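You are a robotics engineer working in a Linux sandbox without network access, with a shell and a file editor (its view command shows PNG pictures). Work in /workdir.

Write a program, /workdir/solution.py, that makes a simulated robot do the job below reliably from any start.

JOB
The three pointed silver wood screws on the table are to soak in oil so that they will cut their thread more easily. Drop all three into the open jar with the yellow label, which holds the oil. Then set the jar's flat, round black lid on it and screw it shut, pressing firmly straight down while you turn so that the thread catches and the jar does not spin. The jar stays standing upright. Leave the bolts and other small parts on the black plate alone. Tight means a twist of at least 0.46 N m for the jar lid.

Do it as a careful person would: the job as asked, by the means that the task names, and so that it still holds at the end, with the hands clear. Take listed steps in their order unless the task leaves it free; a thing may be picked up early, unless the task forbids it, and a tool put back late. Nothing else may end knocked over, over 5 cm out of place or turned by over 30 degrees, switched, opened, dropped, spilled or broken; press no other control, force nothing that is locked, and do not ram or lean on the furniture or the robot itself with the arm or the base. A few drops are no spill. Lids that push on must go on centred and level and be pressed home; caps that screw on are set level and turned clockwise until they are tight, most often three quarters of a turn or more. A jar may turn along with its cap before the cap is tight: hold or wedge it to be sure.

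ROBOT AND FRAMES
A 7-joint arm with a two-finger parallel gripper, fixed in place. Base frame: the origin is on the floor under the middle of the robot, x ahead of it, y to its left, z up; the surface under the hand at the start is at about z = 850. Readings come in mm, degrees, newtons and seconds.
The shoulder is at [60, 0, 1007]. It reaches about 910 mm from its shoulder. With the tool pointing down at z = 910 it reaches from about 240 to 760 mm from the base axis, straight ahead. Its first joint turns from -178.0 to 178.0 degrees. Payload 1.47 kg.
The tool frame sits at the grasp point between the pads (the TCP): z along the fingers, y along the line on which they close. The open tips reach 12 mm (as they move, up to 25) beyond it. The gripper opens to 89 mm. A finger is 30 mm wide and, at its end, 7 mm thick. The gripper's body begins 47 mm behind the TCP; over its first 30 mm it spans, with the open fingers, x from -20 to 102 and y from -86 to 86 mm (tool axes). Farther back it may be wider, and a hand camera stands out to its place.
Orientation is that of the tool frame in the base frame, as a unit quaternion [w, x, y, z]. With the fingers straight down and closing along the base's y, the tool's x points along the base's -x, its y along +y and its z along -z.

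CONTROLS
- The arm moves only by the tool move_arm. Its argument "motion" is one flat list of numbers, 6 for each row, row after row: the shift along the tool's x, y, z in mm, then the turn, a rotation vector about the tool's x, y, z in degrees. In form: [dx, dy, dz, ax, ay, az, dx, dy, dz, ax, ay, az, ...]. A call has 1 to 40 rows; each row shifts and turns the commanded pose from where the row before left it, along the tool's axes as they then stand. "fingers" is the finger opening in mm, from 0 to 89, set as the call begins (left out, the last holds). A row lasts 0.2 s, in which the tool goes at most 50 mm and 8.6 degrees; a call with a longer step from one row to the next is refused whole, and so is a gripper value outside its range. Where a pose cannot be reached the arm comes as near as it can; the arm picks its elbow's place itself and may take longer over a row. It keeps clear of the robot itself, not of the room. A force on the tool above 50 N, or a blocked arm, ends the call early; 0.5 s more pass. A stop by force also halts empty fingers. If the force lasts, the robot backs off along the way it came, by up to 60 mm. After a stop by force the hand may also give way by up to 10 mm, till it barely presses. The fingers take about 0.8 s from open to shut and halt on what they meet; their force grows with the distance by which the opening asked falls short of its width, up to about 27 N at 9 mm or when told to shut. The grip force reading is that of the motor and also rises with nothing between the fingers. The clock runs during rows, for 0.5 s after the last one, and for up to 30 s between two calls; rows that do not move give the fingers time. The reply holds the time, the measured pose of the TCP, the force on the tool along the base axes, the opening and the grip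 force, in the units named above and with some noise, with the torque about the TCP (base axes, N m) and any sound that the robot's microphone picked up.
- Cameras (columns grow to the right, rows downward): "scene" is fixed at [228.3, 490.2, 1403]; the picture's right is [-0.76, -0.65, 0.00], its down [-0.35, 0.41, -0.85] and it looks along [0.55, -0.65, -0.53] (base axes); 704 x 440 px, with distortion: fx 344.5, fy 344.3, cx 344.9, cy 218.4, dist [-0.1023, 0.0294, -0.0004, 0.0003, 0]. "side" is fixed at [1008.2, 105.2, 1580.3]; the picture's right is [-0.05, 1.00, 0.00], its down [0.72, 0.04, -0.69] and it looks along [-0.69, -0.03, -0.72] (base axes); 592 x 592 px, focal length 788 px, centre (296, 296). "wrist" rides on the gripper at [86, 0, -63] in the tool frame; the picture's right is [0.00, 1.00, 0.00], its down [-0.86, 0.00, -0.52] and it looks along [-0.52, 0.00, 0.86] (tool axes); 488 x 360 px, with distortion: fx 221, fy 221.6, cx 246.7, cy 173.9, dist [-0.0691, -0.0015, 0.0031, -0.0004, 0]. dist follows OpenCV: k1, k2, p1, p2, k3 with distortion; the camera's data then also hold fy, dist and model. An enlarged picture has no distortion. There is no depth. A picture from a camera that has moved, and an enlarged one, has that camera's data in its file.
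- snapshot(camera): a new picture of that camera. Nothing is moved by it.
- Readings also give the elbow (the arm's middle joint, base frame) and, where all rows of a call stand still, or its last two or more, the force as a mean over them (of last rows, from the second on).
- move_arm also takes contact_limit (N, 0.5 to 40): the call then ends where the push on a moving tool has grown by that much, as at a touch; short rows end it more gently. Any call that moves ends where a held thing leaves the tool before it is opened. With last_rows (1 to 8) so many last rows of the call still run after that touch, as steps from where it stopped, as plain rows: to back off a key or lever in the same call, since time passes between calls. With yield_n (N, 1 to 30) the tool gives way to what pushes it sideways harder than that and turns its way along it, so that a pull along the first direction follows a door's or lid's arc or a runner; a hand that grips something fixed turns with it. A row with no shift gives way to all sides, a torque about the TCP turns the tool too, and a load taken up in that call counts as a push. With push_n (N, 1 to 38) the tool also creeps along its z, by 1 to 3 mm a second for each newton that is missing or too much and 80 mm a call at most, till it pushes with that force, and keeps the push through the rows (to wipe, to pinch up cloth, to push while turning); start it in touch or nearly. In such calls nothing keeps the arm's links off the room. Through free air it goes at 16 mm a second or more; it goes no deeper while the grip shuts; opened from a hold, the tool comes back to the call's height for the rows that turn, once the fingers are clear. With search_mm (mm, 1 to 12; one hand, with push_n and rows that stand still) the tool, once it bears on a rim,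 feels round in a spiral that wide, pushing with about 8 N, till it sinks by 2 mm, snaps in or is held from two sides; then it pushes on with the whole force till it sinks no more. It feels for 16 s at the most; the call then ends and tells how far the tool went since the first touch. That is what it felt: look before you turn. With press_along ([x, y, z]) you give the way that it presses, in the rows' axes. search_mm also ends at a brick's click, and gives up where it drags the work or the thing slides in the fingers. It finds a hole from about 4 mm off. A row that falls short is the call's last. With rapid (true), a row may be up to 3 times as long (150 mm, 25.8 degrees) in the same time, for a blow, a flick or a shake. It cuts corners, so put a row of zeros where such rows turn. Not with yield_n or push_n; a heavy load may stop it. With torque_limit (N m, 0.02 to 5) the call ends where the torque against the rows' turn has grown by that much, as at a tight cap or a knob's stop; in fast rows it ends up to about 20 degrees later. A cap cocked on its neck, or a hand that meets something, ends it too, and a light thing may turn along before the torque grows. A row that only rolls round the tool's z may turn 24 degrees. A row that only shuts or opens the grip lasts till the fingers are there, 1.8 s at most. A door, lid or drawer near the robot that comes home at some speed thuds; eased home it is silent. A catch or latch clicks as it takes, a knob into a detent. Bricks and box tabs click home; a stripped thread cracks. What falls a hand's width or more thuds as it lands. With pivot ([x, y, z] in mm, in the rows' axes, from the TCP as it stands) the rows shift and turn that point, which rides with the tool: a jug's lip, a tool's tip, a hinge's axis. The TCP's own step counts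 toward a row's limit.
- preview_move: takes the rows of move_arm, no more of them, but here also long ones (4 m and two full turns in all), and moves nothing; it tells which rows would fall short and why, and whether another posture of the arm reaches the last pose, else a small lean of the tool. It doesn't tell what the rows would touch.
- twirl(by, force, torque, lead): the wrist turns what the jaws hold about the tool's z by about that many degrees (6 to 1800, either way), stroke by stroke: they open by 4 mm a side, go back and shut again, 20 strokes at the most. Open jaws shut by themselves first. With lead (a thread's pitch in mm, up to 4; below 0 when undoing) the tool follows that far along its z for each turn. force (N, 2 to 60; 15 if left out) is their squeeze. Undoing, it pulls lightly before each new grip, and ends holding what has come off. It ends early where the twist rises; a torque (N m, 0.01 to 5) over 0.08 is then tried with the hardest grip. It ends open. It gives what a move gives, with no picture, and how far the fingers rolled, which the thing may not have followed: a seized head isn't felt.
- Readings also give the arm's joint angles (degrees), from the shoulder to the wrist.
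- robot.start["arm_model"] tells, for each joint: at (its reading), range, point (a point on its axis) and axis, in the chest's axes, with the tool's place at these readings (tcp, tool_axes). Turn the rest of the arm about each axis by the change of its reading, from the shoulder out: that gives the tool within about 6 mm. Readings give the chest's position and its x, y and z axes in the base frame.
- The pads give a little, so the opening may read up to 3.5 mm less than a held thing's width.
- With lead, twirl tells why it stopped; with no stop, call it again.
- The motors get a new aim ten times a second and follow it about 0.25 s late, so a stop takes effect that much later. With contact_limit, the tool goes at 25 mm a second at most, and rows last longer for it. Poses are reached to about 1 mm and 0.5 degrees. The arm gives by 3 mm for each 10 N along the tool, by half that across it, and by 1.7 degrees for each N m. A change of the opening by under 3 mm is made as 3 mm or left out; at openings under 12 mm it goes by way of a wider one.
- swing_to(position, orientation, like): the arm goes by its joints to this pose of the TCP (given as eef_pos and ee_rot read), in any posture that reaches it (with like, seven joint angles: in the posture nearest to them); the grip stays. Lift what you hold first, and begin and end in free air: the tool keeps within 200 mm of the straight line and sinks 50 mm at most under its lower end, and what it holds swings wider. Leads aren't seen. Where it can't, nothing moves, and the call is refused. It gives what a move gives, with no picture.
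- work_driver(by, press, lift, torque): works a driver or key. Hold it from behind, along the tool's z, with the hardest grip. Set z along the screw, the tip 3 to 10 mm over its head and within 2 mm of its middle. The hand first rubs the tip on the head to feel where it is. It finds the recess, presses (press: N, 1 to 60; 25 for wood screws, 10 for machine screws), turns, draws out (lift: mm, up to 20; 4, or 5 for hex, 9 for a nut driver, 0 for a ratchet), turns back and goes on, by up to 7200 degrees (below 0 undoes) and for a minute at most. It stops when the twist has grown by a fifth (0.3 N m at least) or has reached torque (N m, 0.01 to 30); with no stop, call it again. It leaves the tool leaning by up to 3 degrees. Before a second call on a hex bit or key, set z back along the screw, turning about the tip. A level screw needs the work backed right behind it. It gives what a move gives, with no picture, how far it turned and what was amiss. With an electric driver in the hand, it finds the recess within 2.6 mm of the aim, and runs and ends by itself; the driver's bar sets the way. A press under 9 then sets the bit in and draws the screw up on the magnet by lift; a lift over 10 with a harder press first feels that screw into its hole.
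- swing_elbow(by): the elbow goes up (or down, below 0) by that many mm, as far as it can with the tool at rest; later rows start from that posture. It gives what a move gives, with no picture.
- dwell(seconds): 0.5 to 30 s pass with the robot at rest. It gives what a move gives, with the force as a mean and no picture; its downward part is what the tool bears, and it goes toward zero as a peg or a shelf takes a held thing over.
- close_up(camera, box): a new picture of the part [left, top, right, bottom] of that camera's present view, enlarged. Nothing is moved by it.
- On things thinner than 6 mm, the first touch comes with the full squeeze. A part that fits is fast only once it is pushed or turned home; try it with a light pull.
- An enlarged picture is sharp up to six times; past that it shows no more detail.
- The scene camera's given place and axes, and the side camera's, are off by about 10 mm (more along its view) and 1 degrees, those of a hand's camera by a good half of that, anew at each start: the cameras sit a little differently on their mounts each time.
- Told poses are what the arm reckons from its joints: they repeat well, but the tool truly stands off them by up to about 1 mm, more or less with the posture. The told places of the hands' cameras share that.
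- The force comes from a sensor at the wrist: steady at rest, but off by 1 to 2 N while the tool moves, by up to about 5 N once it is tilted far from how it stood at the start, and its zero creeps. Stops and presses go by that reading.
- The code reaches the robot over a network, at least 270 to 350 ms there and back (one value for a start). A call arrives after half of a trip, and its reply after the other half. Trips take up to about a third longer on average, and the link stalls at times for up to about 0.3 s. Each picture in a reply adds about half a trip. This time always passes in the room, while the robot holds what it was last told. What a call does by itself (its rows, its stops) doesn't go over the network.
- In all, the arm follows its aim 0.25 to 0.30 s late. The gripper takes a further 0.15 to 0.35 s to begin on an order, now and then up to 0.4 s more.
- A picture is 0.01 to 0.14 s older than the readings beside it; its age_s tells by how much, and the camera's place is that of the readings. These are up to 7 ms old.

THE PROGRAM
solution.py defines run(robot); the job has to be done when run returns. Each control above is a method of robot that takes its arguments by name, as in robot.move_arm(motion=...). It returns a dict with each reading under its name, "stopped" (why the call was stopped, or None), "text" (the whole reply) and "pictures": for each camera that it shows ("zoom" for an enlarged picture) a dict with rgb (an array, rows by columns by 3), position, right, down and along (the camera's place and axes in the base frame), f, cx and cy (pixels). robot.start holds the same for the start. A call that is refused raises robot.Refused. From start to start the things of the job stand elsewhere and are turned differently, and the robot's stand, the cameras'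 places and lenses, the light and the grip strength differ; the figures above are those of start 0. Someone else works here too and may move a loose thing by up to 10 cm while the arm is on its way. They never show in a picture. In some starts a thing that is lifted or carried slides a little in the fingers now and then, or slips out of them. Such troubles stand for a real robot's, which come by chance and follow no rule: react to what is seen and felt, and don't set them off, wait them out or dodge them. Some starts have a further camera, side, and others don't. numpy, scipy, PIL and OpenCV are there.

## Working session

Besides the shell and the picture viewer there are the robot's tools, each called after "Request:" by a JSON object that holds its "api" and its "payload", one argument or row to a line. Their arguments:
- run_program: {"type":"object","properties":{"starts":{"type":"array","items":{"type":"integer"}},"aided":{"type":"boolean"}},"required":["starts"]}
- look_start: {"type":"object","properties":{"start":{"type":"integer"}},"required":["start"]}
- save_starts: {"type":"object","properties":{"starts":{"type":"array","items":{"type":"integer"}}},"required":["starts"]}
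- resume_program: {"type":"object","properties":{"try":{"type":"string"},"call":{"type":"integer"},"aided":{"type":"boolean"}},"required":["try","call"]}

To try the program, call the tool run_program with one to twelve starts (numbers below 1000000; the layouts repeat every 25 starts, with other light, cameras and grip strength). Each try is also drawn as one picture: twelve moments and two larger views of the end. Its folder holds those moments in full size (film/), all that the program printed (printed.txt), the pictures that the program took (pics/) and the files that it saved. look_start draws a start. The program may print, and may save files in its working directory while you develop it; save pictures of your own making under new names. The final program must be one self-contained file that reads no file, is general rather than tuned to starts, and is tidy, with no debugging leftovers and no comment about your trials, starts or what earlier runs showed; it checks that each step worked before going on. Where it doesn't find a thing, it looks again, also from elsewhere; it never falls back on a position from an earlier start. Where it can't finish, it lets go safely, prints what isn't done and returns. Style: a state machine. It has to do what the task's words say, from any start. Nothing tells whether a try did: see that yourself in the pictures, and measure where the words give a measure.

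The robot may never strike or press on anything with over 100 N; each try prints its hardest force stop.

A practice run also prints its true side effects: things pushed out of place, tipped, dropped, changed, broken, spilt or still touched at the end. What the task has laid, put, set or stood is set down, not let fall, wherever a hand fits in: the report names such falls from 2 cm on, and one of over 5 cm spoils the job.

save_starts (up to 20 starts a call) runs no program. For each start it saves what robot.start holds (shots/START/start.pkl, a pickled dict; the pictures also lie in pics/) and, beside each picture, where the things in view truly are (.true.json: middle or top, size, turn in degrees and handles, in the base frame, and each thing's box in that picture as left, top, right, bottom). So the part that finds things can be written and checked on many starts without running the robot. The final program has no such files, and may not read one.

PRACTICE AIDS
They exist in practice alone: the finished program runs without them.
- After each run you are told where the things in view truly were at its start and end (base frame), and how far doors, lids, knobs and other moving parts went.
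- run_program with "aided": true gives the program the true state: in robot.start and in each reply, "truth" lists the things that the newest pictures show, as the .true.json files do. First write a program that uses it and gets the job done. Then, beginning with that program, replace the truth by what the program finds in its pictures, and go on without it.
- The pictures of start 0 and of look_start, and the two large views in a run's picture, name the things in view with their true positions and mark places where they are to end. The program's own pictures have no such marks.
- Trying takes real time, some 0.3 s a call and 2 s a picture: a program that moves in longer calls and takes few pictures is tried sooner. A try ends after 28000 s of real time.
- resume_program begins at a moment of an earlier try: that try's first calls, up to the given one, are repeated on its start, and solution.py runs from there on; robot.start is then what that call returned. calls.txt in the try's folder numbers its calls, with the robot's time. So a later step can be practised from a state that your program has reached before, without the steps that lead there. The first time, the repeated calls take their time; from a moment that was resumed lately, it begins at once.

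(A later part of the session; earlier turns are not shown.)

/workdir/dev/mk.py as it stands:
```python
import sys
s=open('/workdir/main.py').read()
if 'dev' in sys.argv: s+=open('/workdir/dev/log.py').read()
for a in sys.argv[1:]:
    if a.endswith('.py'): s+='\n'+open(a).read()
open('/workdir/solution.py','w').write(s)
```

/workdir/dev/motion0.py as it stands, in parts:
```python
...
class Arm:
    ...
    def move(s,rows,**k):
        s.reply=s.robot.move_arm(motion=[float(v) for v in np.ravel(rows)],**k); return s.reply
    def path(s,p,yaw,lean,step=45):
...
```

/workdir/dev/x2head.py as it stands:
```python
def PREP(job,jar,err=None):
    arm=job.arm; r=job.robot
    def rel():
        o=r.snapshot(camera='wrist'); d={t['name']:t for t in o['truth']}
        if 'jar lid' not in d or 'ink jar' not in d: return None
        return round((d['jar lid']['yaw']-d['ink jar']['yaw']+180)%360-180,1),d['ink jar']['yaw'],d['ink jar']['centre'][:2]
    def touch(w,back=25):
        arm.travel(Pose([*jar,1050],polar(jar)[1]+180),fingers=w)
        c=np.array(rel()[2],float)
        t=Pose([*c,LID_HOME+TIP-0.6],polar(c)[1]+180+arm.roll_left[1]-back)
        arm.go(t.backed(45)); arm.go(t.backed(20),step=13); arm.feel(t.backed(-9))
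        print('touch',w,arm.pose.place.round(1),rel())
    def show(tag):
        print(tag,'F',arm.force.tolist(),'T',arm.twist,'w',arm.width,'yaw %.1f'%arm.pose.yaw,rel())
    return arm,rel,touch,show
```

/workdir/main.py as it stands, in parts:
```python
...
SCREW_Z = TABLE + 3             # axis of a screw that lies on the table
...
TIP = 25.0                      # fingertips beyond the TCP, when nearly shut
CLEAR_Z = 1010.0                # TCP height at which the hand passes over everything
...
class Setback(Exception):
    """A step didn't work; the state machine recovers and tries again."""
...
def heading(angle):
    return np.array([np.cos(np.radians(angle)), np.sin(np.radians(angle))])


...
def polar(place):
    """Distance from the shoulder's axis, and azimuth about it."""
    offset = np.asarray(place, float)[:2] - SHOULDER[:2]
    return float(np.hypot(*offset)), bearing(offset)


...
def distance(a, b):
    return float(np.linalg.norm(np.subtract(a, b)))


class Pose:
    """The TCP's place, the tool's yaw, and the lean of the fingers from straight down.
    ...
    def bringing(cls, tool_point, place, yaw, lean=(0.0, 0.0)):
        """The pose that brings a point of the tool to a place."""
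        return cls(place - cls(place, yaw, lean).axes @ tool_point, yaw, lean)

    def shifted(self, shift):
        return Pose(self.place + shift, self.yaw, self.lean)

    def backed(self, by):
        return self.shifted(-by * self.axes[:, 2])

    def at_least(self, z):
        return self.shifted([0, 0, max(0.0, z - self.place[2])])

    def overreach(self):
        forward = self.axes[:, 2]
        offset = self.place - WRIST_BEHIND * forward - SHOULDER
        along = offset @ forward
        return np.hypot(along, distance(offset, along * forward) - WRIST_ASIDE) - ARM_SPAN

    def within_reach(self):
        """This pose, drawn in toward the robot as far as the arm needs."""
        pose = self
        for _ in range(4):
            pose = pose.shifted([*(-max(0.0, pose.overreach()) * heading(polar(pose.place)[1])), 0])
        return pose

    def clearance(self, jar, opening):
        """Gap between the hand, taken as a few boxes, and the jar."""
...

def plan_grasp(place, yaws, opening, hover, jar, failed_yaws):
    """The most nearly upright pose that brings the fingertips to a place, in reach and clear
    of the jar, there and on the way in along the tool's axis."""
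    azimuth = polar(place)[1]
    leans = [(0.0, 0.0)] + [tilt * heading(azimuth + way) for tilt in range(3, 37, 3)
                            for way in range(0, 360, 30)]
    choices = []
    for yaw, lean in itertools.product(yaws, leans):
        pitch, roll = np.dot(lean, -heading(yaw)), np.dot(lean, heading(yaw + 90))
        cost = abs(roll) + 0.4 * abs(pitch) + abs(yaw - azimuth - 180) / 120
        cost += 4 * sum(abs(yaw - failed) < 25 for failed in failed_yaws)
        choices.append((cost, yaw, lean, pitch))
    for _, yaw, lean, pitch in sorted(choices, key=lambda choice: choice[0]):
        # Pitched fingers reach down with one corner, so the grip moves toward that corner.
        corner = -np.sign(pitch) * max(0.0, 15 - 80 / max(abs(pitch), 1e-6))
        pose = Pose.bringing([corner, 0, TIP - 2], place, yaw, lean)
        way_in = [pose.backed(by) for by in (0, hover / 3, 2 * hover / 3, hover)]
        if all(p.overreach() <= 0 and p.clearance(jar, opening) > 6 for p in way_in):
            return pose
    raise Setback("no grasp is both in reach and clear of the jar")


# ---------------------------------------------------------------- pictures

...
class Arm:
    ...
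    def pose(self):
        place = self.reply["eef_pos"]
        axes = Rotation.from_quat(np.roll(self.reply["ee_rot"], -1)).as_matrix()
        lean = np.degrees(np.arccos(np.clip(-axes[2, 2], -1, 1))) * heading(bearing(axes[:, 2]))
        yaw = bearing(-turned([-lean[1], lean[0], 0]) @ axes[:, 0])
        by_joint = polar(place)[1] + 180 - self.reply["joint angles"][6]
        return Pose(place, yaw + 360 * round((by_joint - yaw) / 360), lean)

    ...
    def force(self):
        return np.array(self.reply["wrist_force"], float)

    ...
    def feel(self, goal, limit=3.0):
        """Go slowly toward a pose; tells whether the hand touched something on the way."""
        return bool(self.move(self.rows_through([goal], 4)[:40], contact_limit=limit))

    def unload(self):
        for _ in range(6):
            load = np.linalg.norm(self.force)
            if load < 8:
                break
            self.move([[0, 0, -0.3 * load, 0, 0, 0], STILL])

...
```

Request:
{"api": "resume_program", "payload": {
  "try": "041_start6",
  "call": 128,
  "aided": true
}}

```text
start 6: the program ran to its end; ended at 342 s after 46 calls; force stops 0; side effects: none; picture: runs/044_start6/film.png
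truly, at the start (base frame, mm): wood screw middle [367.0, 49.0, 854.0], turned 102.0 degrees; ink jar middle [718.0, 39.0, 895.0], turned 83.0 degrees; wood screw middle [478.0, -107.0, 853.0], turned -5.0 degrees; wood screw middle [571.0, 41.0, 854.0], turned 32.0 degrees; jar lid middle [509.0, 127.0, 857.0], turned -45.0 degrees; long tape strip middle [532.0, 300.0, 857.0], its own corners [[414.0, 377.0, 860.0], [617.0, 192.0, 883.0], [650.0, 225.0, 874.0], [447.0, 411.0, 864.0]], 100% lying open
truly, at the end (base frame, mm): wood screw middle [729.0, 39.0, 857.0], turned -174.0 degrees; ink jar middle [729.0, 45.0, 895.0], turned 17.0 degrees; wood screw middle [733.0, 44.0, 862.0], turned -2.0 degrees; wood screw middle [740.0, 52.0, 857.0], turned 4.0 degrees; jar lid middle [729.0, 45.0, 936.0], turned -15.0 degrees; cardboard spacer middle [829.0, -51.0, 852.0], turned -51.0 degrees; cardboard spacer middle [868.0, 37.0, 852.0], turned -37.0 degrees; cardboard spacer middle [910.0, -2.0, 852.0], turned -20.0 degrees; cloth tape roll middle [898.0, 170.0, 874.0], turned -45.0 degrees; cardboard spacer middle [872.0, -87.0, 852.0], turned -33.0 degrees; short tape strip middle [619.0, 295.0, 855.0], its own corners [[574.0, 327.0, 851.0], [647.0, 248.0, 866.0], [665.0, 263.0, 863.0], [591.0, 343.0, 852.0]], 100% lying open; short tape strip middle [649.0, 325.0, 852.0], its own corners [[597.0, 347.0, 852.0], [686.0, 284.0, 860.0], [700.0, 302.0, 857.0], [611.0, 366.0, 852.0]], 100% lying open; long tape strip middle [532.0, 300.0, 857.0], its own corners [[414.0, 377.0, 860.0], [617.0, 192.0, 883.0], [650.0, 225.0, 874.0], [447.0, 411.0, 864.0]], 100% lying open; release paper middle [566.0, 333.0, 859.0], its own corners [[395.0, 375.0, 863.0], [619.0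, 172.0, 893.0], [737.0, 291.0, 862.0], [513.0, 494.0, 887.0]], 100% lying open; ink spatula middle [732.0, 421.0, 857.0], turned 127.0 degrees; short tape strip middle [521.0, 387.0, 854.0], its own corners [[471.0, 411.0, 861.0], [557.0, 344.0, 852.0], [572.0, 363.0, 851.0], [486.0, 429.0, 865.0]], 100% lying open
touch 14 [723.1  42.3 968.9] (-26.0, 80.0, [723.0, 42.0])
[(4, np.float64(4.7), 14.5), (8, np.float64(9.6), 14.5), (12, np.float64(14.2), 14.5), (16, np.float64(18.2), 14.8), (20, np.float64(23.2), 14.8), (24, np.float64(26.5), 14.8), (28, np.float64(29.3), 12.1), (32, np.float64(34.8), 11.6), (33.5, np.float64(36.9), 11.6), (35.0, np.float64(38.0), 11.6), (36.5, np.float64(38.7), 12.1), (38.0, np.float64(40.9), 12.1), (39.5, np.float64(42.1), 12.1), (41.0, np.float64(2.7), 10.4)] stopped in row 3: the arm was blocked; the commanded pose is now the measured one [-5.4, 44.4, 17.6, 54.0, -12.3, 82.9, -149.5] [300.9, -7.1, 1180.9]
touch 14 [723.6  41.8 969. ] (-26.0, 80.0, [724.0, 42.0])
[(4, np.float64(4.9), 13.6), (8, np.float64(8.8), 13.6), (12, np.float64(13.5), 13.9), (16, np.float64(17.4), 13.9), (20, np.float64(22.1), 13.9), (24, np.float64(26.4), 14.5), (28, np.float64(29.7), 14.5), (32, np.float64(33.7), 14.8), (33.5, np.float64(35.7), 14.8), (35.0, np.float64(36.5), 14.8), (36.5, np.float64(35.6), 27.5), (38.0, np.float64(40.3), 12.1), (39.5, np.float64(3.0), 10.4)] stopped in row 3: the arm was blocked; the commanded pose is now the measured one [0.6, 45.6, 6.6, 50.7, -4.8, 83.9, -76.3] [306.0, 9.1, 1175.0]
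{'at': [79.19, -37.65, -40.7, 99.59, -24.86, 109.0, -143.59], 'range': [[-175.0, 175.0], [-116.0, 118.0], [-175.0, 175.0], [-3.0, 181.0], [-175.0, 175.0], [-95.0, 178.0], [-175.0, 175.0]], 'point': [[60.0, 0.0, 0.0], [60.0, 0.0, 0.0], [26.4, -175.8, 232.0], [66.0, -151.2, 256.3], [327.8, 1.0, 434.0], [327.8, 1.0, 434.0], [388.9, 46.1, 336.9]], 'axis': [[0.0, 0.0, 1.0], [-0.9822, 0.1876, 0.0], [-0.1146, -0.5999, 0.7918], [-0.6478, 0.6494, 0.3983], [0.7617, 0.5607, 0.3246], [-0.593, 0.8052, 0.0007], [-0.0013, -0.0001, -1.0]], 'slides': [False, False, False, False, False, False, False], 'tcp': [388.7, 46.0, 187.1], 'tool_axes': [[-1.0, 0.0006, 0.0013], [0.0006, 1.0, -0.0001], [-0.0013, -0.0001, -1.0]]}
```

```bash
cd /workdir
cat > dev/x2.py <<'E'
def SETUP(job):
    arm,rel,touch,show=PREP(job,np.array([723.,42.]))
    def leave():
        arm.unload()
        for _ in range(3): arm.move([[0,0,-10,0,0,0]]*2)
    def ramp():
        d=0; out=[]
        for _ in range(8):
            axes=arm.pose.axes
            shift = axes.T @ [*(0.12 * arm.force[:2]), 0]
            tilt = axes.T @ (0.7 * np.degrees(np.cross(axes[:, 2], [0, 0, -1])))
            dz=6
            shift[2]+=dz; d+=dz
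            rows=np.zeros((4,6)); rows[0]+=[*shift,*tilt]
            s=arm.move(rows); out.append((d,round(float(arm.force[2]),1),arm.width))
            if s or arm.force[2]>30: break
        print(out,s,arm.force,arm.reply['joint angles'],arm.reply['elbow'])
    for back,by in ((100,0),(100,-70),(100,-140),(25,-140)):
        touch(12,back)
        arm.move([[0,0,-10,0,0,0]]*2)
        try:
            if by: arm.reply=job.robot.swing_elbow(by=by)
        except Exception as e: print(e)
        print('swung',by,arm.reply['joint angles'],arm.reply['elbow'],arm.pose.place)
        arm.feel(arm.pose.backed(-26))
        ramp()
        for _ in range(3): s=arm.move([[0,0,0,0,0,23.7]]); print('  ',s,arm.force,arm.width,arm.reply['joint angles'],arm.reply['elbow'])
        leave()
E
python3 dev/mk.py dev dev/x2head.py dev/x2.py
```

```text
(no output)
```

Request:
{"api": "resume_program", "payload": {
  "try": "041_start6",
  "call": 128,
  "aided": true
}}

```text
start 6: the program ran to its end; ended at 408 s after 94 calls; force stops 0; side effects: none; picture: runs/045_start6/film.png
truly, at the start (base frame, mm): wood screw middle [367.0, 49.0, 854.0], turned 102.0 degrees; ink jar middle [718.0, 39.0, 895.0], turned 83.0 degrees; wood screw middle [478.0, -107.0, 853.0], turned -5.0 degrees; wood screw middle [571.0, 41.0, 854.0], turned 32.0 degrees; jar lid middle [509.0, 127.0, 857.0], turned -45.0 degrees; long tape strip middle [532.0, 300.0, 857.0], its own corners [[414.0, 377.0, 860.0], [617.0, 192.0, 883.0], [650.0, 225.0, 874.0], [447.0, 411.0, 864.0]], 100% lying open
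truly, at the end (base frame, mm): ink jar middle [720.0, 43.0, 895.0], turned 170.0 degrees; jar lid middle [720.0, 43.0, 936.0], turned 139.0 degrees; cardboard spacer middle [829.0, -51.0, 852.0], turned -51.0 degrees; cardboard spacer middle [868.0, 37.0, 852.0], turned -37.0 degrees; cardboard spacer middle [910.0, -2.0, 852.0], turned -20.0 degrees; cardboard spacer middle [872.0, -87.0, 852.0], turned -33.0 degrees; cloth tape roll middle [898.0, 170.0, 874.0], turned -45.0 degrees; long tape strip middle [532.0, 300.0, 857.0], its own corners [[414.0, 377.0, 860.0], [617.0, 192.0, 883.0], [650.0, 225.0, 874.0], [447.0, 411.0, 864.0]], 100% lying open; release paper middle [566.0, 333.0, 859.0], its own corners [[395.0, 375.0, 863.0], [619.0, 172.0, 893.0], [737.0, 291.0, 862.0], [513.0, 494.0, 887.0]], 100% lying open; ink spatula middle [732.0, 421.0, 857.0], turned 127.0 degrees; battery charger middle [1065.0, 220.0, 879.0], turned -59.0 degrees
.4 969. ] (-26.0, 80.0, [723.0, 42.0])
swung 0 [0.7, 44.4, 6.1, 49.5, -4.3, 86.5, -78.2] [302.0, 9.0, 1180.0] [722.9  42.2 988.4]
[(6, 7.6, 12.4), (12, 14.3, 12.8), (18, 20.6, 12.8), (24, 26.6, 8.8), (30, 32.3, 8.3)] None [-4.9  0.1 32.3] [0.3, 42.4, 6.3, 56.4, -4.4, 80.5, -78.0] [296.0, 7.3, 1187.9]
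   None [ 0.  -0.2 30.8] 8.3 [2.4, 42.6, 2.5, 55.9, -1.9, 80.5, -56.1] [297.0, 11.9, 1186.8]
   None [ 0.5 -1.1 30.9] 8.8 [4.4, 42.5, -1.4, 56.2, 0.6, 80.3, -33.4] [296.0, 17.1, 1188.0]
   None [ 0.5 -1.7 31.8] 8.3 [6.4, 43.1, -5.2, 55.2, 3.3, 81.3, -11.0] [297.2, 22.0, 1185.0]
touch 12 [721.5  39.9 968.8] (-29.0, 13.0, [721.0, 40.0])
swung -70 [-24.4, 68.5, 93.6, 47.3, -76.1, 106.8, -58.1] [328.9, -64.9, 1117.1] [720.9  40.  988.2]
[(6, 8.4, 12.1), (12, 16.9, 12.1), (18, 24.7, 12.4), (24, 31.9, 12.8)] None [-1.3 -1.  31.9] [-27.2, 69.6, 92.4, 52.3, -75.0, 103.8, -56.3] [327.9, -79.2, 1111.0]
   None [-0.4 -0.4 31.6] 12.8 [-26.9, 68.4, 89.8, 51.9, -72.6, 102.6, -33.6] [326.9, -76.9, 1115.0]
   None [ 0.5 -1.  33.6] 12.8 [-26.8, 68.8, 90.6, 51.9, -73.5, 103.1, -9.8] [327.1, -76.0, 1112.9]
   None [ 0.2  0.4 30.9] 12.8 [-27.0, 67.5, 87.9, 52.1, -70.7, 101.7, 13.9] [326.0, -77.0, 1116.9]
touch 12 [719.6  41.  968.8] (-30.0, -57.0, [720.0, 41.0])
swung -140 [-5.0, 92.8, 163.5, 50.6, -156.3, 135.4, -80.4] [355.0, -10.9, 1042.9] [719.5  42.6 989.1]
[(6, 7.5, 12.1), (12, 15.1, 12.1), (18, 23.0, 12.4), (24, 28.8, 12.4), (30, 35.9, 12.8)] None [-0.9 -2.2 35.9] [-13.9, 94.3, 148.3, 55.8, -135.9, 130.7, -72.5] [353.8, -43.9, 1029.0]
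   None [-4.  -0.1 36. ] 10.0 [-14.3, 93.5, 146.4, 55.0, -133.6, 130.3, -48.2] [353.0, -45.0, 1033.0]
   None [-1.6 -0.8 35.4] 10.0 [-14.0, 93.5, 146.9, 54.7, -134.5, 130.2, -25.4] [353.0, -44.1, 1033.1]
   None [-0.2 -1.1 35.3] 10.0 [-14.7, 93.4, 145.8, 55.1, -132.8, 129.7, -1.1] [353.0, -47.0, 1033.0]
touch 12 [720.1  41.2 968.8] (-30.0, -124.0, [720.0, 41.0])
swung -140 [-2.1, 93.6, 169.6, 50.8, -164.5, 136.3, -158.5] [356.0, -0.9, 1039.9] [720.4  41.2 988.8]
[(6, 7.3, 12.4), (12, 14.7, 12.4), (18, 22.2, 12.4), (24, 27.7, 12.8), (30, 36.0, 10.0)] None [ 0.5 -1.8 36. ] [-10.9, 95.5, 153.6, 55.6, -143.3, 132.6, -150.0] [354.9, -33.0, 1026.1]
   None [-0.7  0.1 35.8] 8.0 [-13.9, 93.9, 147.4, 55.3, -135.1, 130.4, -124.1] [353.0, -42.9, 1031.0]
   None [-0.6 -0.8 35.8] 7.7 [-13.6, 94.0, 148.0, 55.2, -135.6, 130.4, -100.7] [354.1, -43.0, 1031.0]
   None [-0.3 -0.8 35.9] 7.1 [-14.3, 93.5, 146.4, 55.1, -133.7, 129.8, -76.3] [353.2, -45.1, 1033.2]
```

```bash
cd /workdir
cat > dev/x2.py <<'E'
def SETUP(job):
    arm,rel,touch,show=PREP(job,np.array([596.,197.]))
    def leave():
        arm.unload()
        for _ in range(3): arm.move([[0,0,-10,0,0,0]]*2)
    def bd(turns,F,cap=6):
        axes=arm.pose.axes
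        shift = axes.T @ [*(0.12 * arm.force[:2]), 0]
        tilt = axes.T @ (0.7 * np.degrees(np.cross(axes[:, 2], [0, 0, -1])))
        shift[2]+=np.clip(0.35*(F-np.linalg.norm(arm.force)),-1,cap)
        rows=np.array([[*shift,*tilt]]+[[0,0,0,0,0,t] for t in turns])
        return arm.move(rows)
    for w in (20,14):
        touch(w)
        arm.move([[0,0,-10,0,0,0]]*2)
        for _ in range(5):
            if abs(arm.reply['joint angles'][2])>65: break
            arm.reply=job.robot.swing_elbow(by=-30)
            print('swung',arm.reply['joint angles'],arm.reply['elbow'],arm.pose.place)
        arm.feel(arm.pose.backed(-26))
        out=[]
        for _ in range(14):
            s=bd([0,0],46.5); out.append((round(float(arm.force[2]),1),arm.width))
            if s or arm.force[2]>44.5: break
        print(out,s)
        for _ in range(10):
            s=bd([0,23.7,0],46.5); show(str(s))
            if s: break
        leave()
E
python3 dev/mk.py dev dev/x2head.py dev/x2.py
```

```text
(no output)
```

Request:
{"api": "resume_program", "payload": {
  "try": "041_start1",
  "call": 139,
  "aided": true
}}

```text
start 1: the program ran to its end; ended at 380 s after 87 calls; force stops 0; side effects: none; picture: runs/046_start1/film.png
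truly, at the start (base frame, mm): wood screw middle [379.0, 233.0, 854.0], turned -140.0 degrees; ink jar middle [597.0, 197.0, 895.0], turned -100.0 degrees; wood screw middle [619.0, -14.0, 854.0], turned -93.0 degrees; wood screw middle [482.0, 66.0, 854.0], turned -122.0 degrees; jar lid middle [438.0, 198.0, 857.0], turned -45.0 degrees
truly, at the end (base frame, mm): ink jar middle [596.0, 193.0, 895.0], turned 147.0 degrees; jar lid middle [596.0, 193.0, 936.0], turned -76.0 degrees; short tape strip middle [549.0, 365.0, 855.0], its own corners [[503.0, 398.0, 851.0], [576.0, 318.0, 866.0], [594.0, 334.0, 863.0], [521.0, 414.0, 852.0]], 100% lying open; short tape strip middle [578.0, 395.0, 852.0], its own corners [[527.0, 417.0, 852.0], [616.0, 354.0, 860.0], [630.0, 373.0, 857.0], [541.0, 437.0, 852.0]], 100% lying open; long tape strip middle [462.0, 371.0, 857.0], its own corners [[344.0, 447.0, 860.0], [547.0, 262.0, 883.0], [580.0, 295.0, 874.0], [377.0, 482.0, 864.0]], 100% lying open; cardboard spacer middle [798.0, 107.0, 852.0], turned -37.0 degrees; cloth tape roll middle [827.0, 240.0, 874.0], turned -45.0 degrees; release paper middle [495.0, 403.0, 859.0], its own corners [[324.0, 446.0, 863.0], [548.0, 243.0, 893.0], [666.0, 361.0, 862.0], [443.0, 565.0, 887.0]], 100% lying open; cardboard spacer middle [758.0, 20.0, 852.0], turned -51.0 degrees; cardboard spacer middle [839.0, 69.0, 852.0], turned -20.0 degrees; ink spatula middle [661.0, 491.0, 857.0], turned 127.0 degrees; cardboard spacer middle [801.0, -16.0, 852.0], turned -33.0 degrees; short tape strip middle [451.0, 457.0, 854.0], its own corners [[400.0, 481.0, 861.0], [486.0, 414.0, 852.0], [501.0, 433.0, 851.0], [415.0, 500.0, 865.0]], 100% lying open; short tape strip middle [481.0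, 487.0, 856.0], its own corners [[435.0, 517.0, 868.0], [509.0, 439.0, 851.0], [526.0, 455.0, 851.0], [453.0, 533.0, 871.0]], 100% lying open; battery charger middle [995.0, 290.0, 879.0], turned -59.0 degrees
touch 20 [595.9 197.4 968.7] (146.0, -109.0, [596.0, 197.0])
[(9.2, 20.1), (18.5, 20.4), (26.5, 20.7), (33.1, 27.9), (43.3, 18.4), (42.3, 18.4), (45.1, 18.4)] None
None F [-1.5, -1.3, 43.7] T 0.34 w 18.0 yaw 352.3 (139.0, -125.0, [597.0, 199.0])
None F [-0.1, -0.6, 43.8] T 0.32 w 17.7 yaw 328.4 (138.0, -148.0, [597.0, 199.0])
None F [-0.6, 0.3, 44.7] T 0.37 w 17.7 yaw 304.7 (139.0, -172.0, [597.0, 200.0])
None F [-1.4, 0.1, 45.3] T 0.37 w 17.7 yaw 281.1 (138.0, 165.0, [598.0, 200.0])
None F [1.4, 0.0, 43.8] T 0.35 w 18.0 yaw 257.2 (137.0, 142.0, [599.0, 199.0])
None F [0.7, -0.9, 45.2] T 0.46 w 17.7 yaw 233.6 (138.0, 118.0, [599.0, 199.0])
None F [-0.9, -1.5, 46.2] T 0.36 w 17.7 yaw 209.8 (137.0, 95.0, [599.0, 198.0])
None F [-0.1, -0.5, 44.9] T 0.34 w 17.3 yaw 186.3 (137.0, 71.0, [599.0, 198.0])
None F [0.6, 0.5, 43.9] T 0.44 w 17.7 yaw 162.8 (137.0, 48.0, [600.0, 199.0])
None F [0.9, 0.1, 44.2] T 0.45 w 17.3 yaw 138.9 (137.0, 24.0, [600.0, 198.0])
touch 14 [595.1 195.5 968.4] (137.0, 23.0, [595.0, 195.0])
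swung [-33.4, 44.1, 79.1, 86.8, -43.7, 84.7, -148.4] [265.0, -73.0, 1210.1] [595.  195.5 988.8]
[(10.0, 13.6), (18.8, 13.9), (26.6, 14.3), (36.1, 15.0), (41.2, 15.0), (42.6, 15.0), (43.6, 15.0), (46.2, 18.7)] None
None F [-0.5, -1.8, 44.0] T 0.3 w 13.3 yaw 352.0 (137.0, 0.0, [595.0, 198.0])
None F [-1.2, 0.2, 44.9] T 0.36 w 13.6 yaw 328.3 (137.0, -23.0, [596.0, 199.0])
None F [-0.2, 0.1, 45.7] T 0.31 w 13.6 yaw 304.8 (137.0, -47.0, [597.0, 199.0])
None F [0.1, 0.8, 44.9] T 0.34 w 13.3 yaw 281.1 (137.0, -70.0, [597.0, 199.0])
None F [1.0, 0.9, 45.0] T 0.34 w 13.3 yaw 257.4 (137.0, -94.0, [599.0, 199.0])
None F [0.8, 0.5, 44.7] T 0.33 w 13.3 yaw 233.7 (136.0, -117.0, [599.0, 197.0])
None F [-0.1, -0.6, 45.9] T 0.33 w 13.6 yaw 209.8 (136.0, -141.0, [600.0, 197.0])
None F [1.7, 0.9, 44.3] T 0.38 w 13.3 yaw 186.2 (137.0, -165.0, [600.0, 197.0])
None F [0.7, 0.7, 44.7] T 0.37 w 13.6 yaw 162.4 (137.0, 171.0, [601.0, 197.0])
None F [0.3, -0.1, 46.1] T 0.36 w 13.6 yaw 138.7 (136.0, 148.0, [600.0, 196.0])
```

```bash
cd /workdir
sed -n 1,22p runs/046_start1/log.txt | cut -c1-330; sed -n 1,200p runs/041_start3/printed.txt | head -20; grep -n "zoom" runs/041_start3/log.txt | tail -3 | cut -c1-300
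```

```text
1 SETUP/touch/travel/go/move {'motion': 3, 'fingers': 20} t=263 [595.1, 197.3, 1050.6] yaw-160 lean [0.2, -0.1] F [-0.1, 0.0, -0.3] T [0.01, -0.01, -0.01] w 19.7 J [-11, 23, 42, 79, -15, 83, 9] 
3 SETUP/touch/go/move {'motion': 26} t=269 [595.4, 196.7, 1011.2] yaw15 lean [-0.1, 0.2] F [0.1, -0.3, -0.2] T [0.05, 0.02, 0.0] w 19.7 J [-30, 37, 71, 83, -35, 84, -153] 
4 SETUP/touch/go/move {'motion': 2} t=271 [596.6, 197.4, 988.3] yaw15 lean [0.3, -0.2] F [0.2, -0.3, -0.1] T [0.05, 0.04, 0.0] w 19.7 J [-30, 37, 70, 87, -36, 80, -152] 
5 SETUP/touch/feel/move {'motion': 8, 'contact_limit': 3.0} t=273 [595.9, 197.4, 968.7] yaw15 lean [0.2, -0.1] F [-0.3, 0.1, 0.5] T [0.05, 0.03, 0.0] w 19.7 J [-31, 39, 71, 89, -38, 78, -151] stopped in row 7: the force on the tool changed by as much as was asked; the commanded pose now lies on the row's line, as far along as th
7 SETUP/move {'motion': 2} t=275 [595.3, 196.8, 988.7] yaw15 lean [-0.2, 0.3] F [0.1, -0.2, -0.3] T [0.03, 0.02, 0.0] w 19.7 J [-31, 38, 72, 86, -36, 81, -152] 
8 SETUP/feel/move {'motion': 7, 'contact_limit': 3.0} t=277 [595.8, 197.0, 968.8] yaw15 lean [-0.2, 0.3] F [-0.3, -0.4, 0.5] T [0.05, 0.01, 0.0] w 19.7 J [-31, 39, 71, 89, -37, 78, -151] stopped in row 7: the force on the tool changed by as much as was asked; the commanded pose now lies on the row's line, as far along as the too
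9 SETUP/bd/move {'motion': 3} t=279 [595.7, 197.3, 968.5] yaw15 lean [0.3, -0.2] F [-2.3, -2.1, 9.2] T [0.02, 0.14, 0.0] w 20.1 J [-31, 39, 71, 89, -37, 78, -151] 
10 SETUP/bd/move {'motion': 3} t=280 [595.8, 197.6, 968.1] yaw15 lean [0.1, -0.1] F [-3.4, -2.9, 18.5] T [-0.11, 0.12, 0.01] w 20.4 J [-31, 39, 71, 89, -37, 78, -151] 
11 SETUP/bd/move {'motion': 3} t=282 [595.8, 197.9, 968.0] yaw15 lean [0.4, -0.1] F [-4.0, -3.6, 26.5] T [-0.17, 0.19, 0.0] w 20.7 J [-31, 39, 71, 89, -38, 78, -151] 
12 SETUP/bd/move {'motion': 3} t=284 [596.2, 197.7, 966.4] yaw15 lean [0.3, 0.0] F [-3.8, -4.3, 33.1] T [-0.12, 0.21, 0.01] w 27.9 J [-31, 39, 70, 89, -38, 78, -151] 
13 SETUP/bd/move {'motion': 3} t=285 [596.3, 197.9, 967.7] yaw15 lean [0.2, 0.3] F [-6.8, -6.5, 43.3] T [-0.22, 0.33, 0.01] w 18.4 J [-30, 39, 70, 89, -37, 78, -151] 
14 SETUP/bd/move {'motion': 3} t=287 [596.2, 197.8, 967.7] yaw15 lean [0.3, 0.4] F [-3.3, -3.8, 42.3] T [-0.18, 0.28, 0.0] w 18.4 J [-31, 39, 71, 89, -37, 78, -151] 
15 SETUP/bd/move {'motion': 3} t=288 [596.3, 198.1, 967.7] yaw15 lean [0.2, 0.0] F [-4.1, -4.3, 45.1] T [-0.12, 0.29, -0.11] w 18.4 J [-30, 39, 70, 89, -37, 78, -151] 
16 SETUP/bd/move {'motion': 4} t=290 [596.6, 199.4, 968.0] yaw-8 lean [0.3, 0.3] F [-1.5, -1.3, 43.7] T [-0.09, 0.24, 0.34] w 18.0 J [-29, 36, 66, 89, -34, 76, -130] 
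18 SETUP/bd/move {'motion': 4} t=292 [596.8, 199.5, 968.0] yaw-32 lean [0.3, -0.1] F [-0.1, -0.6, 43.8] T [0.09, 0.17, 0.32] w 17.7 J [-26, 33, 61, 89, -30, 74, -109] 
20 SETUP/bd/move {'motion': 4} t=294 [597.3, 199.7, 967.6] yaw-55 lean [0.2, 0.1] F [-0.6, 0.3, 44.7] T [0.04, 0.07, 0.37] w 17.7 J [-24, 31, 58, 89, -27, 74, -86] 
22 SETUP/bd/move {'motion': 4} t=296 [597.6, 199.8, 967.6] yaw-79 lean [0.2, -0.1] F [-1.4, 0.1, 45.3] T [0.08, 0.05, 0.37] w 17.7 J [-21, 29, 53, 89, -24, 73, -65] 
24 SETUP/bd/move {'motion': 4} t=298 [598.5, 198.9, 967.7] yaw-103 lean [0.4, -0.1] F [1.4, 0.0, 43.8] T [0.02, 0.0, 0.35] w 18.0 J [-18, 27, 48, 90, -21, 71, -43] 
26 SETUP/bd/move {'motion': 4} t=300 [599.3, 198.7, 967.8] yaw-126 lean [0.3, 0.0] F [0.7, -0.9, 45.2] T [-0.04, 0.07, 0.46] w 17.7 J [-14, 26, 43, 90, -18, 71, -21] 
28 SETUP/bd/move {'motion': 4} t=302 [599.1, 197.9, 967.7] yaw-150 lean [0.1, -0.2] F [-0.9, -1.5, 46.2] T [-0.05, 0.01, 0.36] w 17.7 J [-12, 25, 41, 89, -17, 71, 1] 
30 SETUP/bd/move {'motion': 4} t=304 [599.1, 197.8, 967.7] yaw-174 lean [0.1, 0.1] F [-0.1, -0.5, 44.9] T [0.05, 0.02, 0.34] w 17.3 J [-9, 24, 36, 90, -15, 70, 23] 
32 SETUP/bd/move {'motion': 4} t=306 [599.5, 198.2, 967.7] yaw163 lean [0.2, 0.3] F [0.6, 0.5, 43.9] T [0.06, -0.03, 0.44] w 17.7 J [-6, 23, 32, 90, -12, 70, 45] 
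misfit 0.276108144195991 [ 1.74 -1.19  1.99 -0.53  0.11  0.21]
silver 168.0
PICK_SCREW: stopped in row 5: the held thing left the tool; the commanded pose is now the measured one
silver 165.75
silver 460.75
PICK_SCREW: no grasp is both in reach and clear of the jar
silver 461.5
PICK_SCREW: no grasp is both in reach and clear of the jar
silver 467.25
PICK_SCREW: no grasp is both in reach and clear of the jar
silver 466.0
PICK_SCREW: no grasp is both in reach and clear of the jar
silver 468.0
PICK_SCREW: no grasp is both in reach and clear of the jar
silver 456.75
PICK_SCREW: no grasp is both in reach and clear of the jar
silver 457.5
PICK_SCREW: no grasp is both in reach and clear of the jar
silver 461.75
PICK_SCREW: no grasp is both in reach and clear of the jar
205:205 find_screw/zoom [206, 92, 287, 152] screw [621, 173, 857] y25 t30 ; jar [620, 179, 895] y118 t0 ; screw [715, 152, 854] y-89 t2 ; screw [630, 192, 857] y-178 t90 ; lid [403, 163, 857] y-45 t0
206:206 find_screw/zoom [163, 98, 244, 158] screw [621, 173, 857] y25 t30 ; jar [620, 179, 895] y118 t0 ; screw [715, 152, 854] y-89 t2 ; screw [630, 192, 857] y-178 t90 ; lid [403, 163, 857] y-45 t0
207:207 find_screw/zoom [203, 141, 284, 201] screw [621, 173, 857] y25 t30 ; jar [620, 179, 895] y118 t0 ; screw [715, 152, 854] y-89 t2 ; screw [630, 192, 857] y-178 t90 ; lid [403, 163, 857] y-45 t0
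```

```bash
cd /workdir && cp main.py dev/main_v3b.py && python3 - <<'E'
s=open('main.py').read()
old=s[s.index("def plan_grasp("):s.index("# ---------------------------------------------------------------- pictures")]
new='''def plan_grasp(place, yaws, opening, jar, failed_yaws):
    """The most nearly upright pose that brings the fingertips to a place, and how far behind
    it the hand can hover. The whole way in is in reach and clear of the jar."""
    azimuth = polar(place)[1]
    leans = [(0.0, 0.0)] + [tilt * heading(azimuth + way) for tilt in range(3, 46, 3)
                            for way in range(0, 360, 20)]
    choices = []
    for yaw, lean, hover in itertools.product(yaws, leans, (100, 50)):
        pitch, roll = np.dot(lean, -heading(yaw)), np.dot(lean, heading(yaw + 90))
        cost = abs(roll) + 0.4 * abs(pitch) + abs(yaw - azimuth - 180) / 120 + (100 - hover) / 10
        cost += 4 * sum(abs(yaw - failed) < 25 for failed in failed_yaws)
        choices.append((cost, yaw, lean, pitch, hover))
    for _, yaw, lean, pitch, hover in sorted(choices, key=lambda choice: choice[0]):
        # Pitched fingers reach down with one corner, so the grip moves toward that corner.
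        corner = -np.sign(pitch) * max(0.0, 15 - 80 / max(abs(pitch), 1e-6))
        pose = Pose.bringing([corner, 0, TIP - 2], place, yaw, lean)
        back = pose.backed(hover)
        if max(pose.overreach(), back.overreach()) > 0:
            continue
        rise = back.at_least(CLEAR_Z).within_reach().place - back.place
        way_in = itertools.chain((pose.backed(part * hover) for part in (0, 1 / 3, 2 / 3)),
                                 (back.shifted(part * rise) for part in (0, 1 / 3, 2 / 3)))
        if all(step.clearance(jar, opening) > 6 for step in way_in):
            return pose, hover
    raise Setback("no grasp is both in reach and clear of the jar")


'''
s=s.replace(old,new)
open('main.py','w').write(s)
E
cat > dev/t5.py <<'E'
import sys,glob,json,time; sys.path.insert(0,'/workdir')
from main import *
def plan(xy,ang,jar):
    az=polar(xy)[1]
    yaws=[az+side for side in (ang-az)%180+np.array([0,180]) if 35<side<325]
    try:
        p,h=plan_grasp([*xy,SCREW_Z],yaws,17,jar,[])
        return 'pitch %d roll %d h%d side %d'%(np.dot(p.lean,-heading(p.yaw)),np.dot(p.lean,heading(p.yaw+90)),h,p.yaw-az)
    except Setback: return None
for k in range(15):
    f=glob.glob(f'shots/{k}/**/*.true.json',recursive=True)
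    T={}
    for g in f:
        d=json.load(open(g)); d=d if isinstance(d,list) else d.get('things',d)
        for t in d:
            if t['name'] in('wood screw','ink jar','jar lid'): T[(t['name'],tuple(t['centre']))]=t
    jar=[np.array(t['centre'][:2]) for t in T.values() if t['name']=='ink jar'][0]
    print(k,'jar r%d'%polar(jar)[0],[('r%d d%d'%(polar(t['centre'])[0],distance(t['centre'][:2],jar)),plan(np.array(t['centre'][:2]),t['yaw'],jar)) for t in T.values() if t['name']=='wood screw'],['lid r%d d%d'%(polar(t['centre'])[0],distance(t['centre'][:2],jar)) for t in T.values() if t['name']=='jar lid'])
E
time python3 dev/t5.py
```

```text
0 jar r577 [('r559 d236', 'pitch 0 roll 0 h100 side 236'), ('r405 d173', 'pitch 0 roll 0 h100 side 191'), ('r557 d116', 'pitch 0 roll 0 h100 side 213')] ['lid r333 d245']
1 jar r571 [('r395 d220', 'pitch 0 roll 0 h100 side 183'), ('r559 d212', 'pitch 0 roll 0 h100 side 268'), ('r427 d174', 'pitch 0 roll 0 h100 side 229')] ['lid r426 d159']
2 jar r553 [('r420 d133', 'pitch 2 roll 0 h100 side 214'), ('r387 d238', 'pitch 0 roll 0 h100 side 201'), ('r535 d143', 'pitch 0 roll 0 h100 side 225')] ['lid r333 d268']
3 jar r587 [('r300 d287', 'pitch 0 roll 0 h100 side 188'), ('r672 d98', 'pitch 26 roll 0 h100 side 257'), ('r435 d160', 'pitch 0 roll 0 h100 side 186')] ['lid r379 d217']
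4 jar r612 [('r401 d284', 'pitch 0 roll 0 h100 side 107'), ('r332 d280', 'pitch 0 roll 0 h100 side 263'), ('r709 d312', 'pitch 0 roll 5 h100 side 266')] ['lid r398 d225']
5 jar r646 [('r493 d264', 'pitch 0 roll 0 h100 side 98'), ('r526 d362', 'pitch 0 roll 0 h100 side 175'), ('r424 d251', 'pitch 0 roll 0 h100 side 140')] ['lid r398 d260']
6 jar r659 [('r310 d351', 'pitch 0 roll 0 h100 side 92'), ('r431 d280', 'pitch 0 roll 0 h100 side 189'), ('r512 d147', 'pitch 0 roll 0 h100 side 207')] ['lid r466 d226']
7 jar r619 [('r471 d287', 'pitch 0 roll 0 h100 side 103'), ('r546 d194', 'pitch 0 roll 0 h100 side 253'), ('r734 d336', 'pitch 3 roll -8 h100 side 115')] []
8 jar r574 [('r385 d232', 'pitch 0 roll 0 h100 side 256'), ('r685 d293', 'pitch 2 roll 0 h100 side 151'), ('r499 d371', 'pitch 0 roll 0 h100 side 265')] ['lid r382 d191']
9 jar r578 [('r281 d312', 'pitch 0 roll 0 h100 side 206'), ('r668 d157', 'pitch 0 roll 0 h100 side 187'), ('r764 d529', 'pitch 10 roll -10 h100 side 115')] ['lid r355 d222']
10 jar r591 [('r424 d297', 'pitch 0 roll 0 h100 side 218'), ('r605 d263', 'pitch 0 roll 0 h100 side 252'), ('r670 d382', 'pitch 0 roll 0 h100 side 94')] ['lid r333 d273']
11 jar r621 [('r586 d171', 'pitch 0 roll 0 h100 side 119'), ('r641 d216', 'pitch 0 roll 0 h100 side 121'), ('r405 d279', 'pitch 0 roll 0 h100 side 205')] ['lid r398 d254']
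12 jar r652 [('r445 d336', 'pitch 0 roll 0 h100 side 187'), ('r436 d289', 'pitch 0 roll 0 h100 side 198'), ('r601 d259', 'pitch 0 roll 0 h100 side 92')] []
13 jar r648 [('r427 d243', 'pitch 0 roll 0 h100 side 139'), ('r654 d213', 'pitch 0 roll 0 h100 side 111'), ('r464 d201', 'pitch 0 roll 0 h100 side 163')] ['lid r424 d272']
14 jar r611 [('r419 d221', 'pitch 0 roll 0 h100 side 129'), ('r561 d474', 'pitch 0 roll 0 h100 side 134'), ('r571 d160', 'pitch 0 roll 0 h100 side 174')] ['lid r333 d278']
real	0m1.007s
user	0m1.031s
sys	0m0.054s
```

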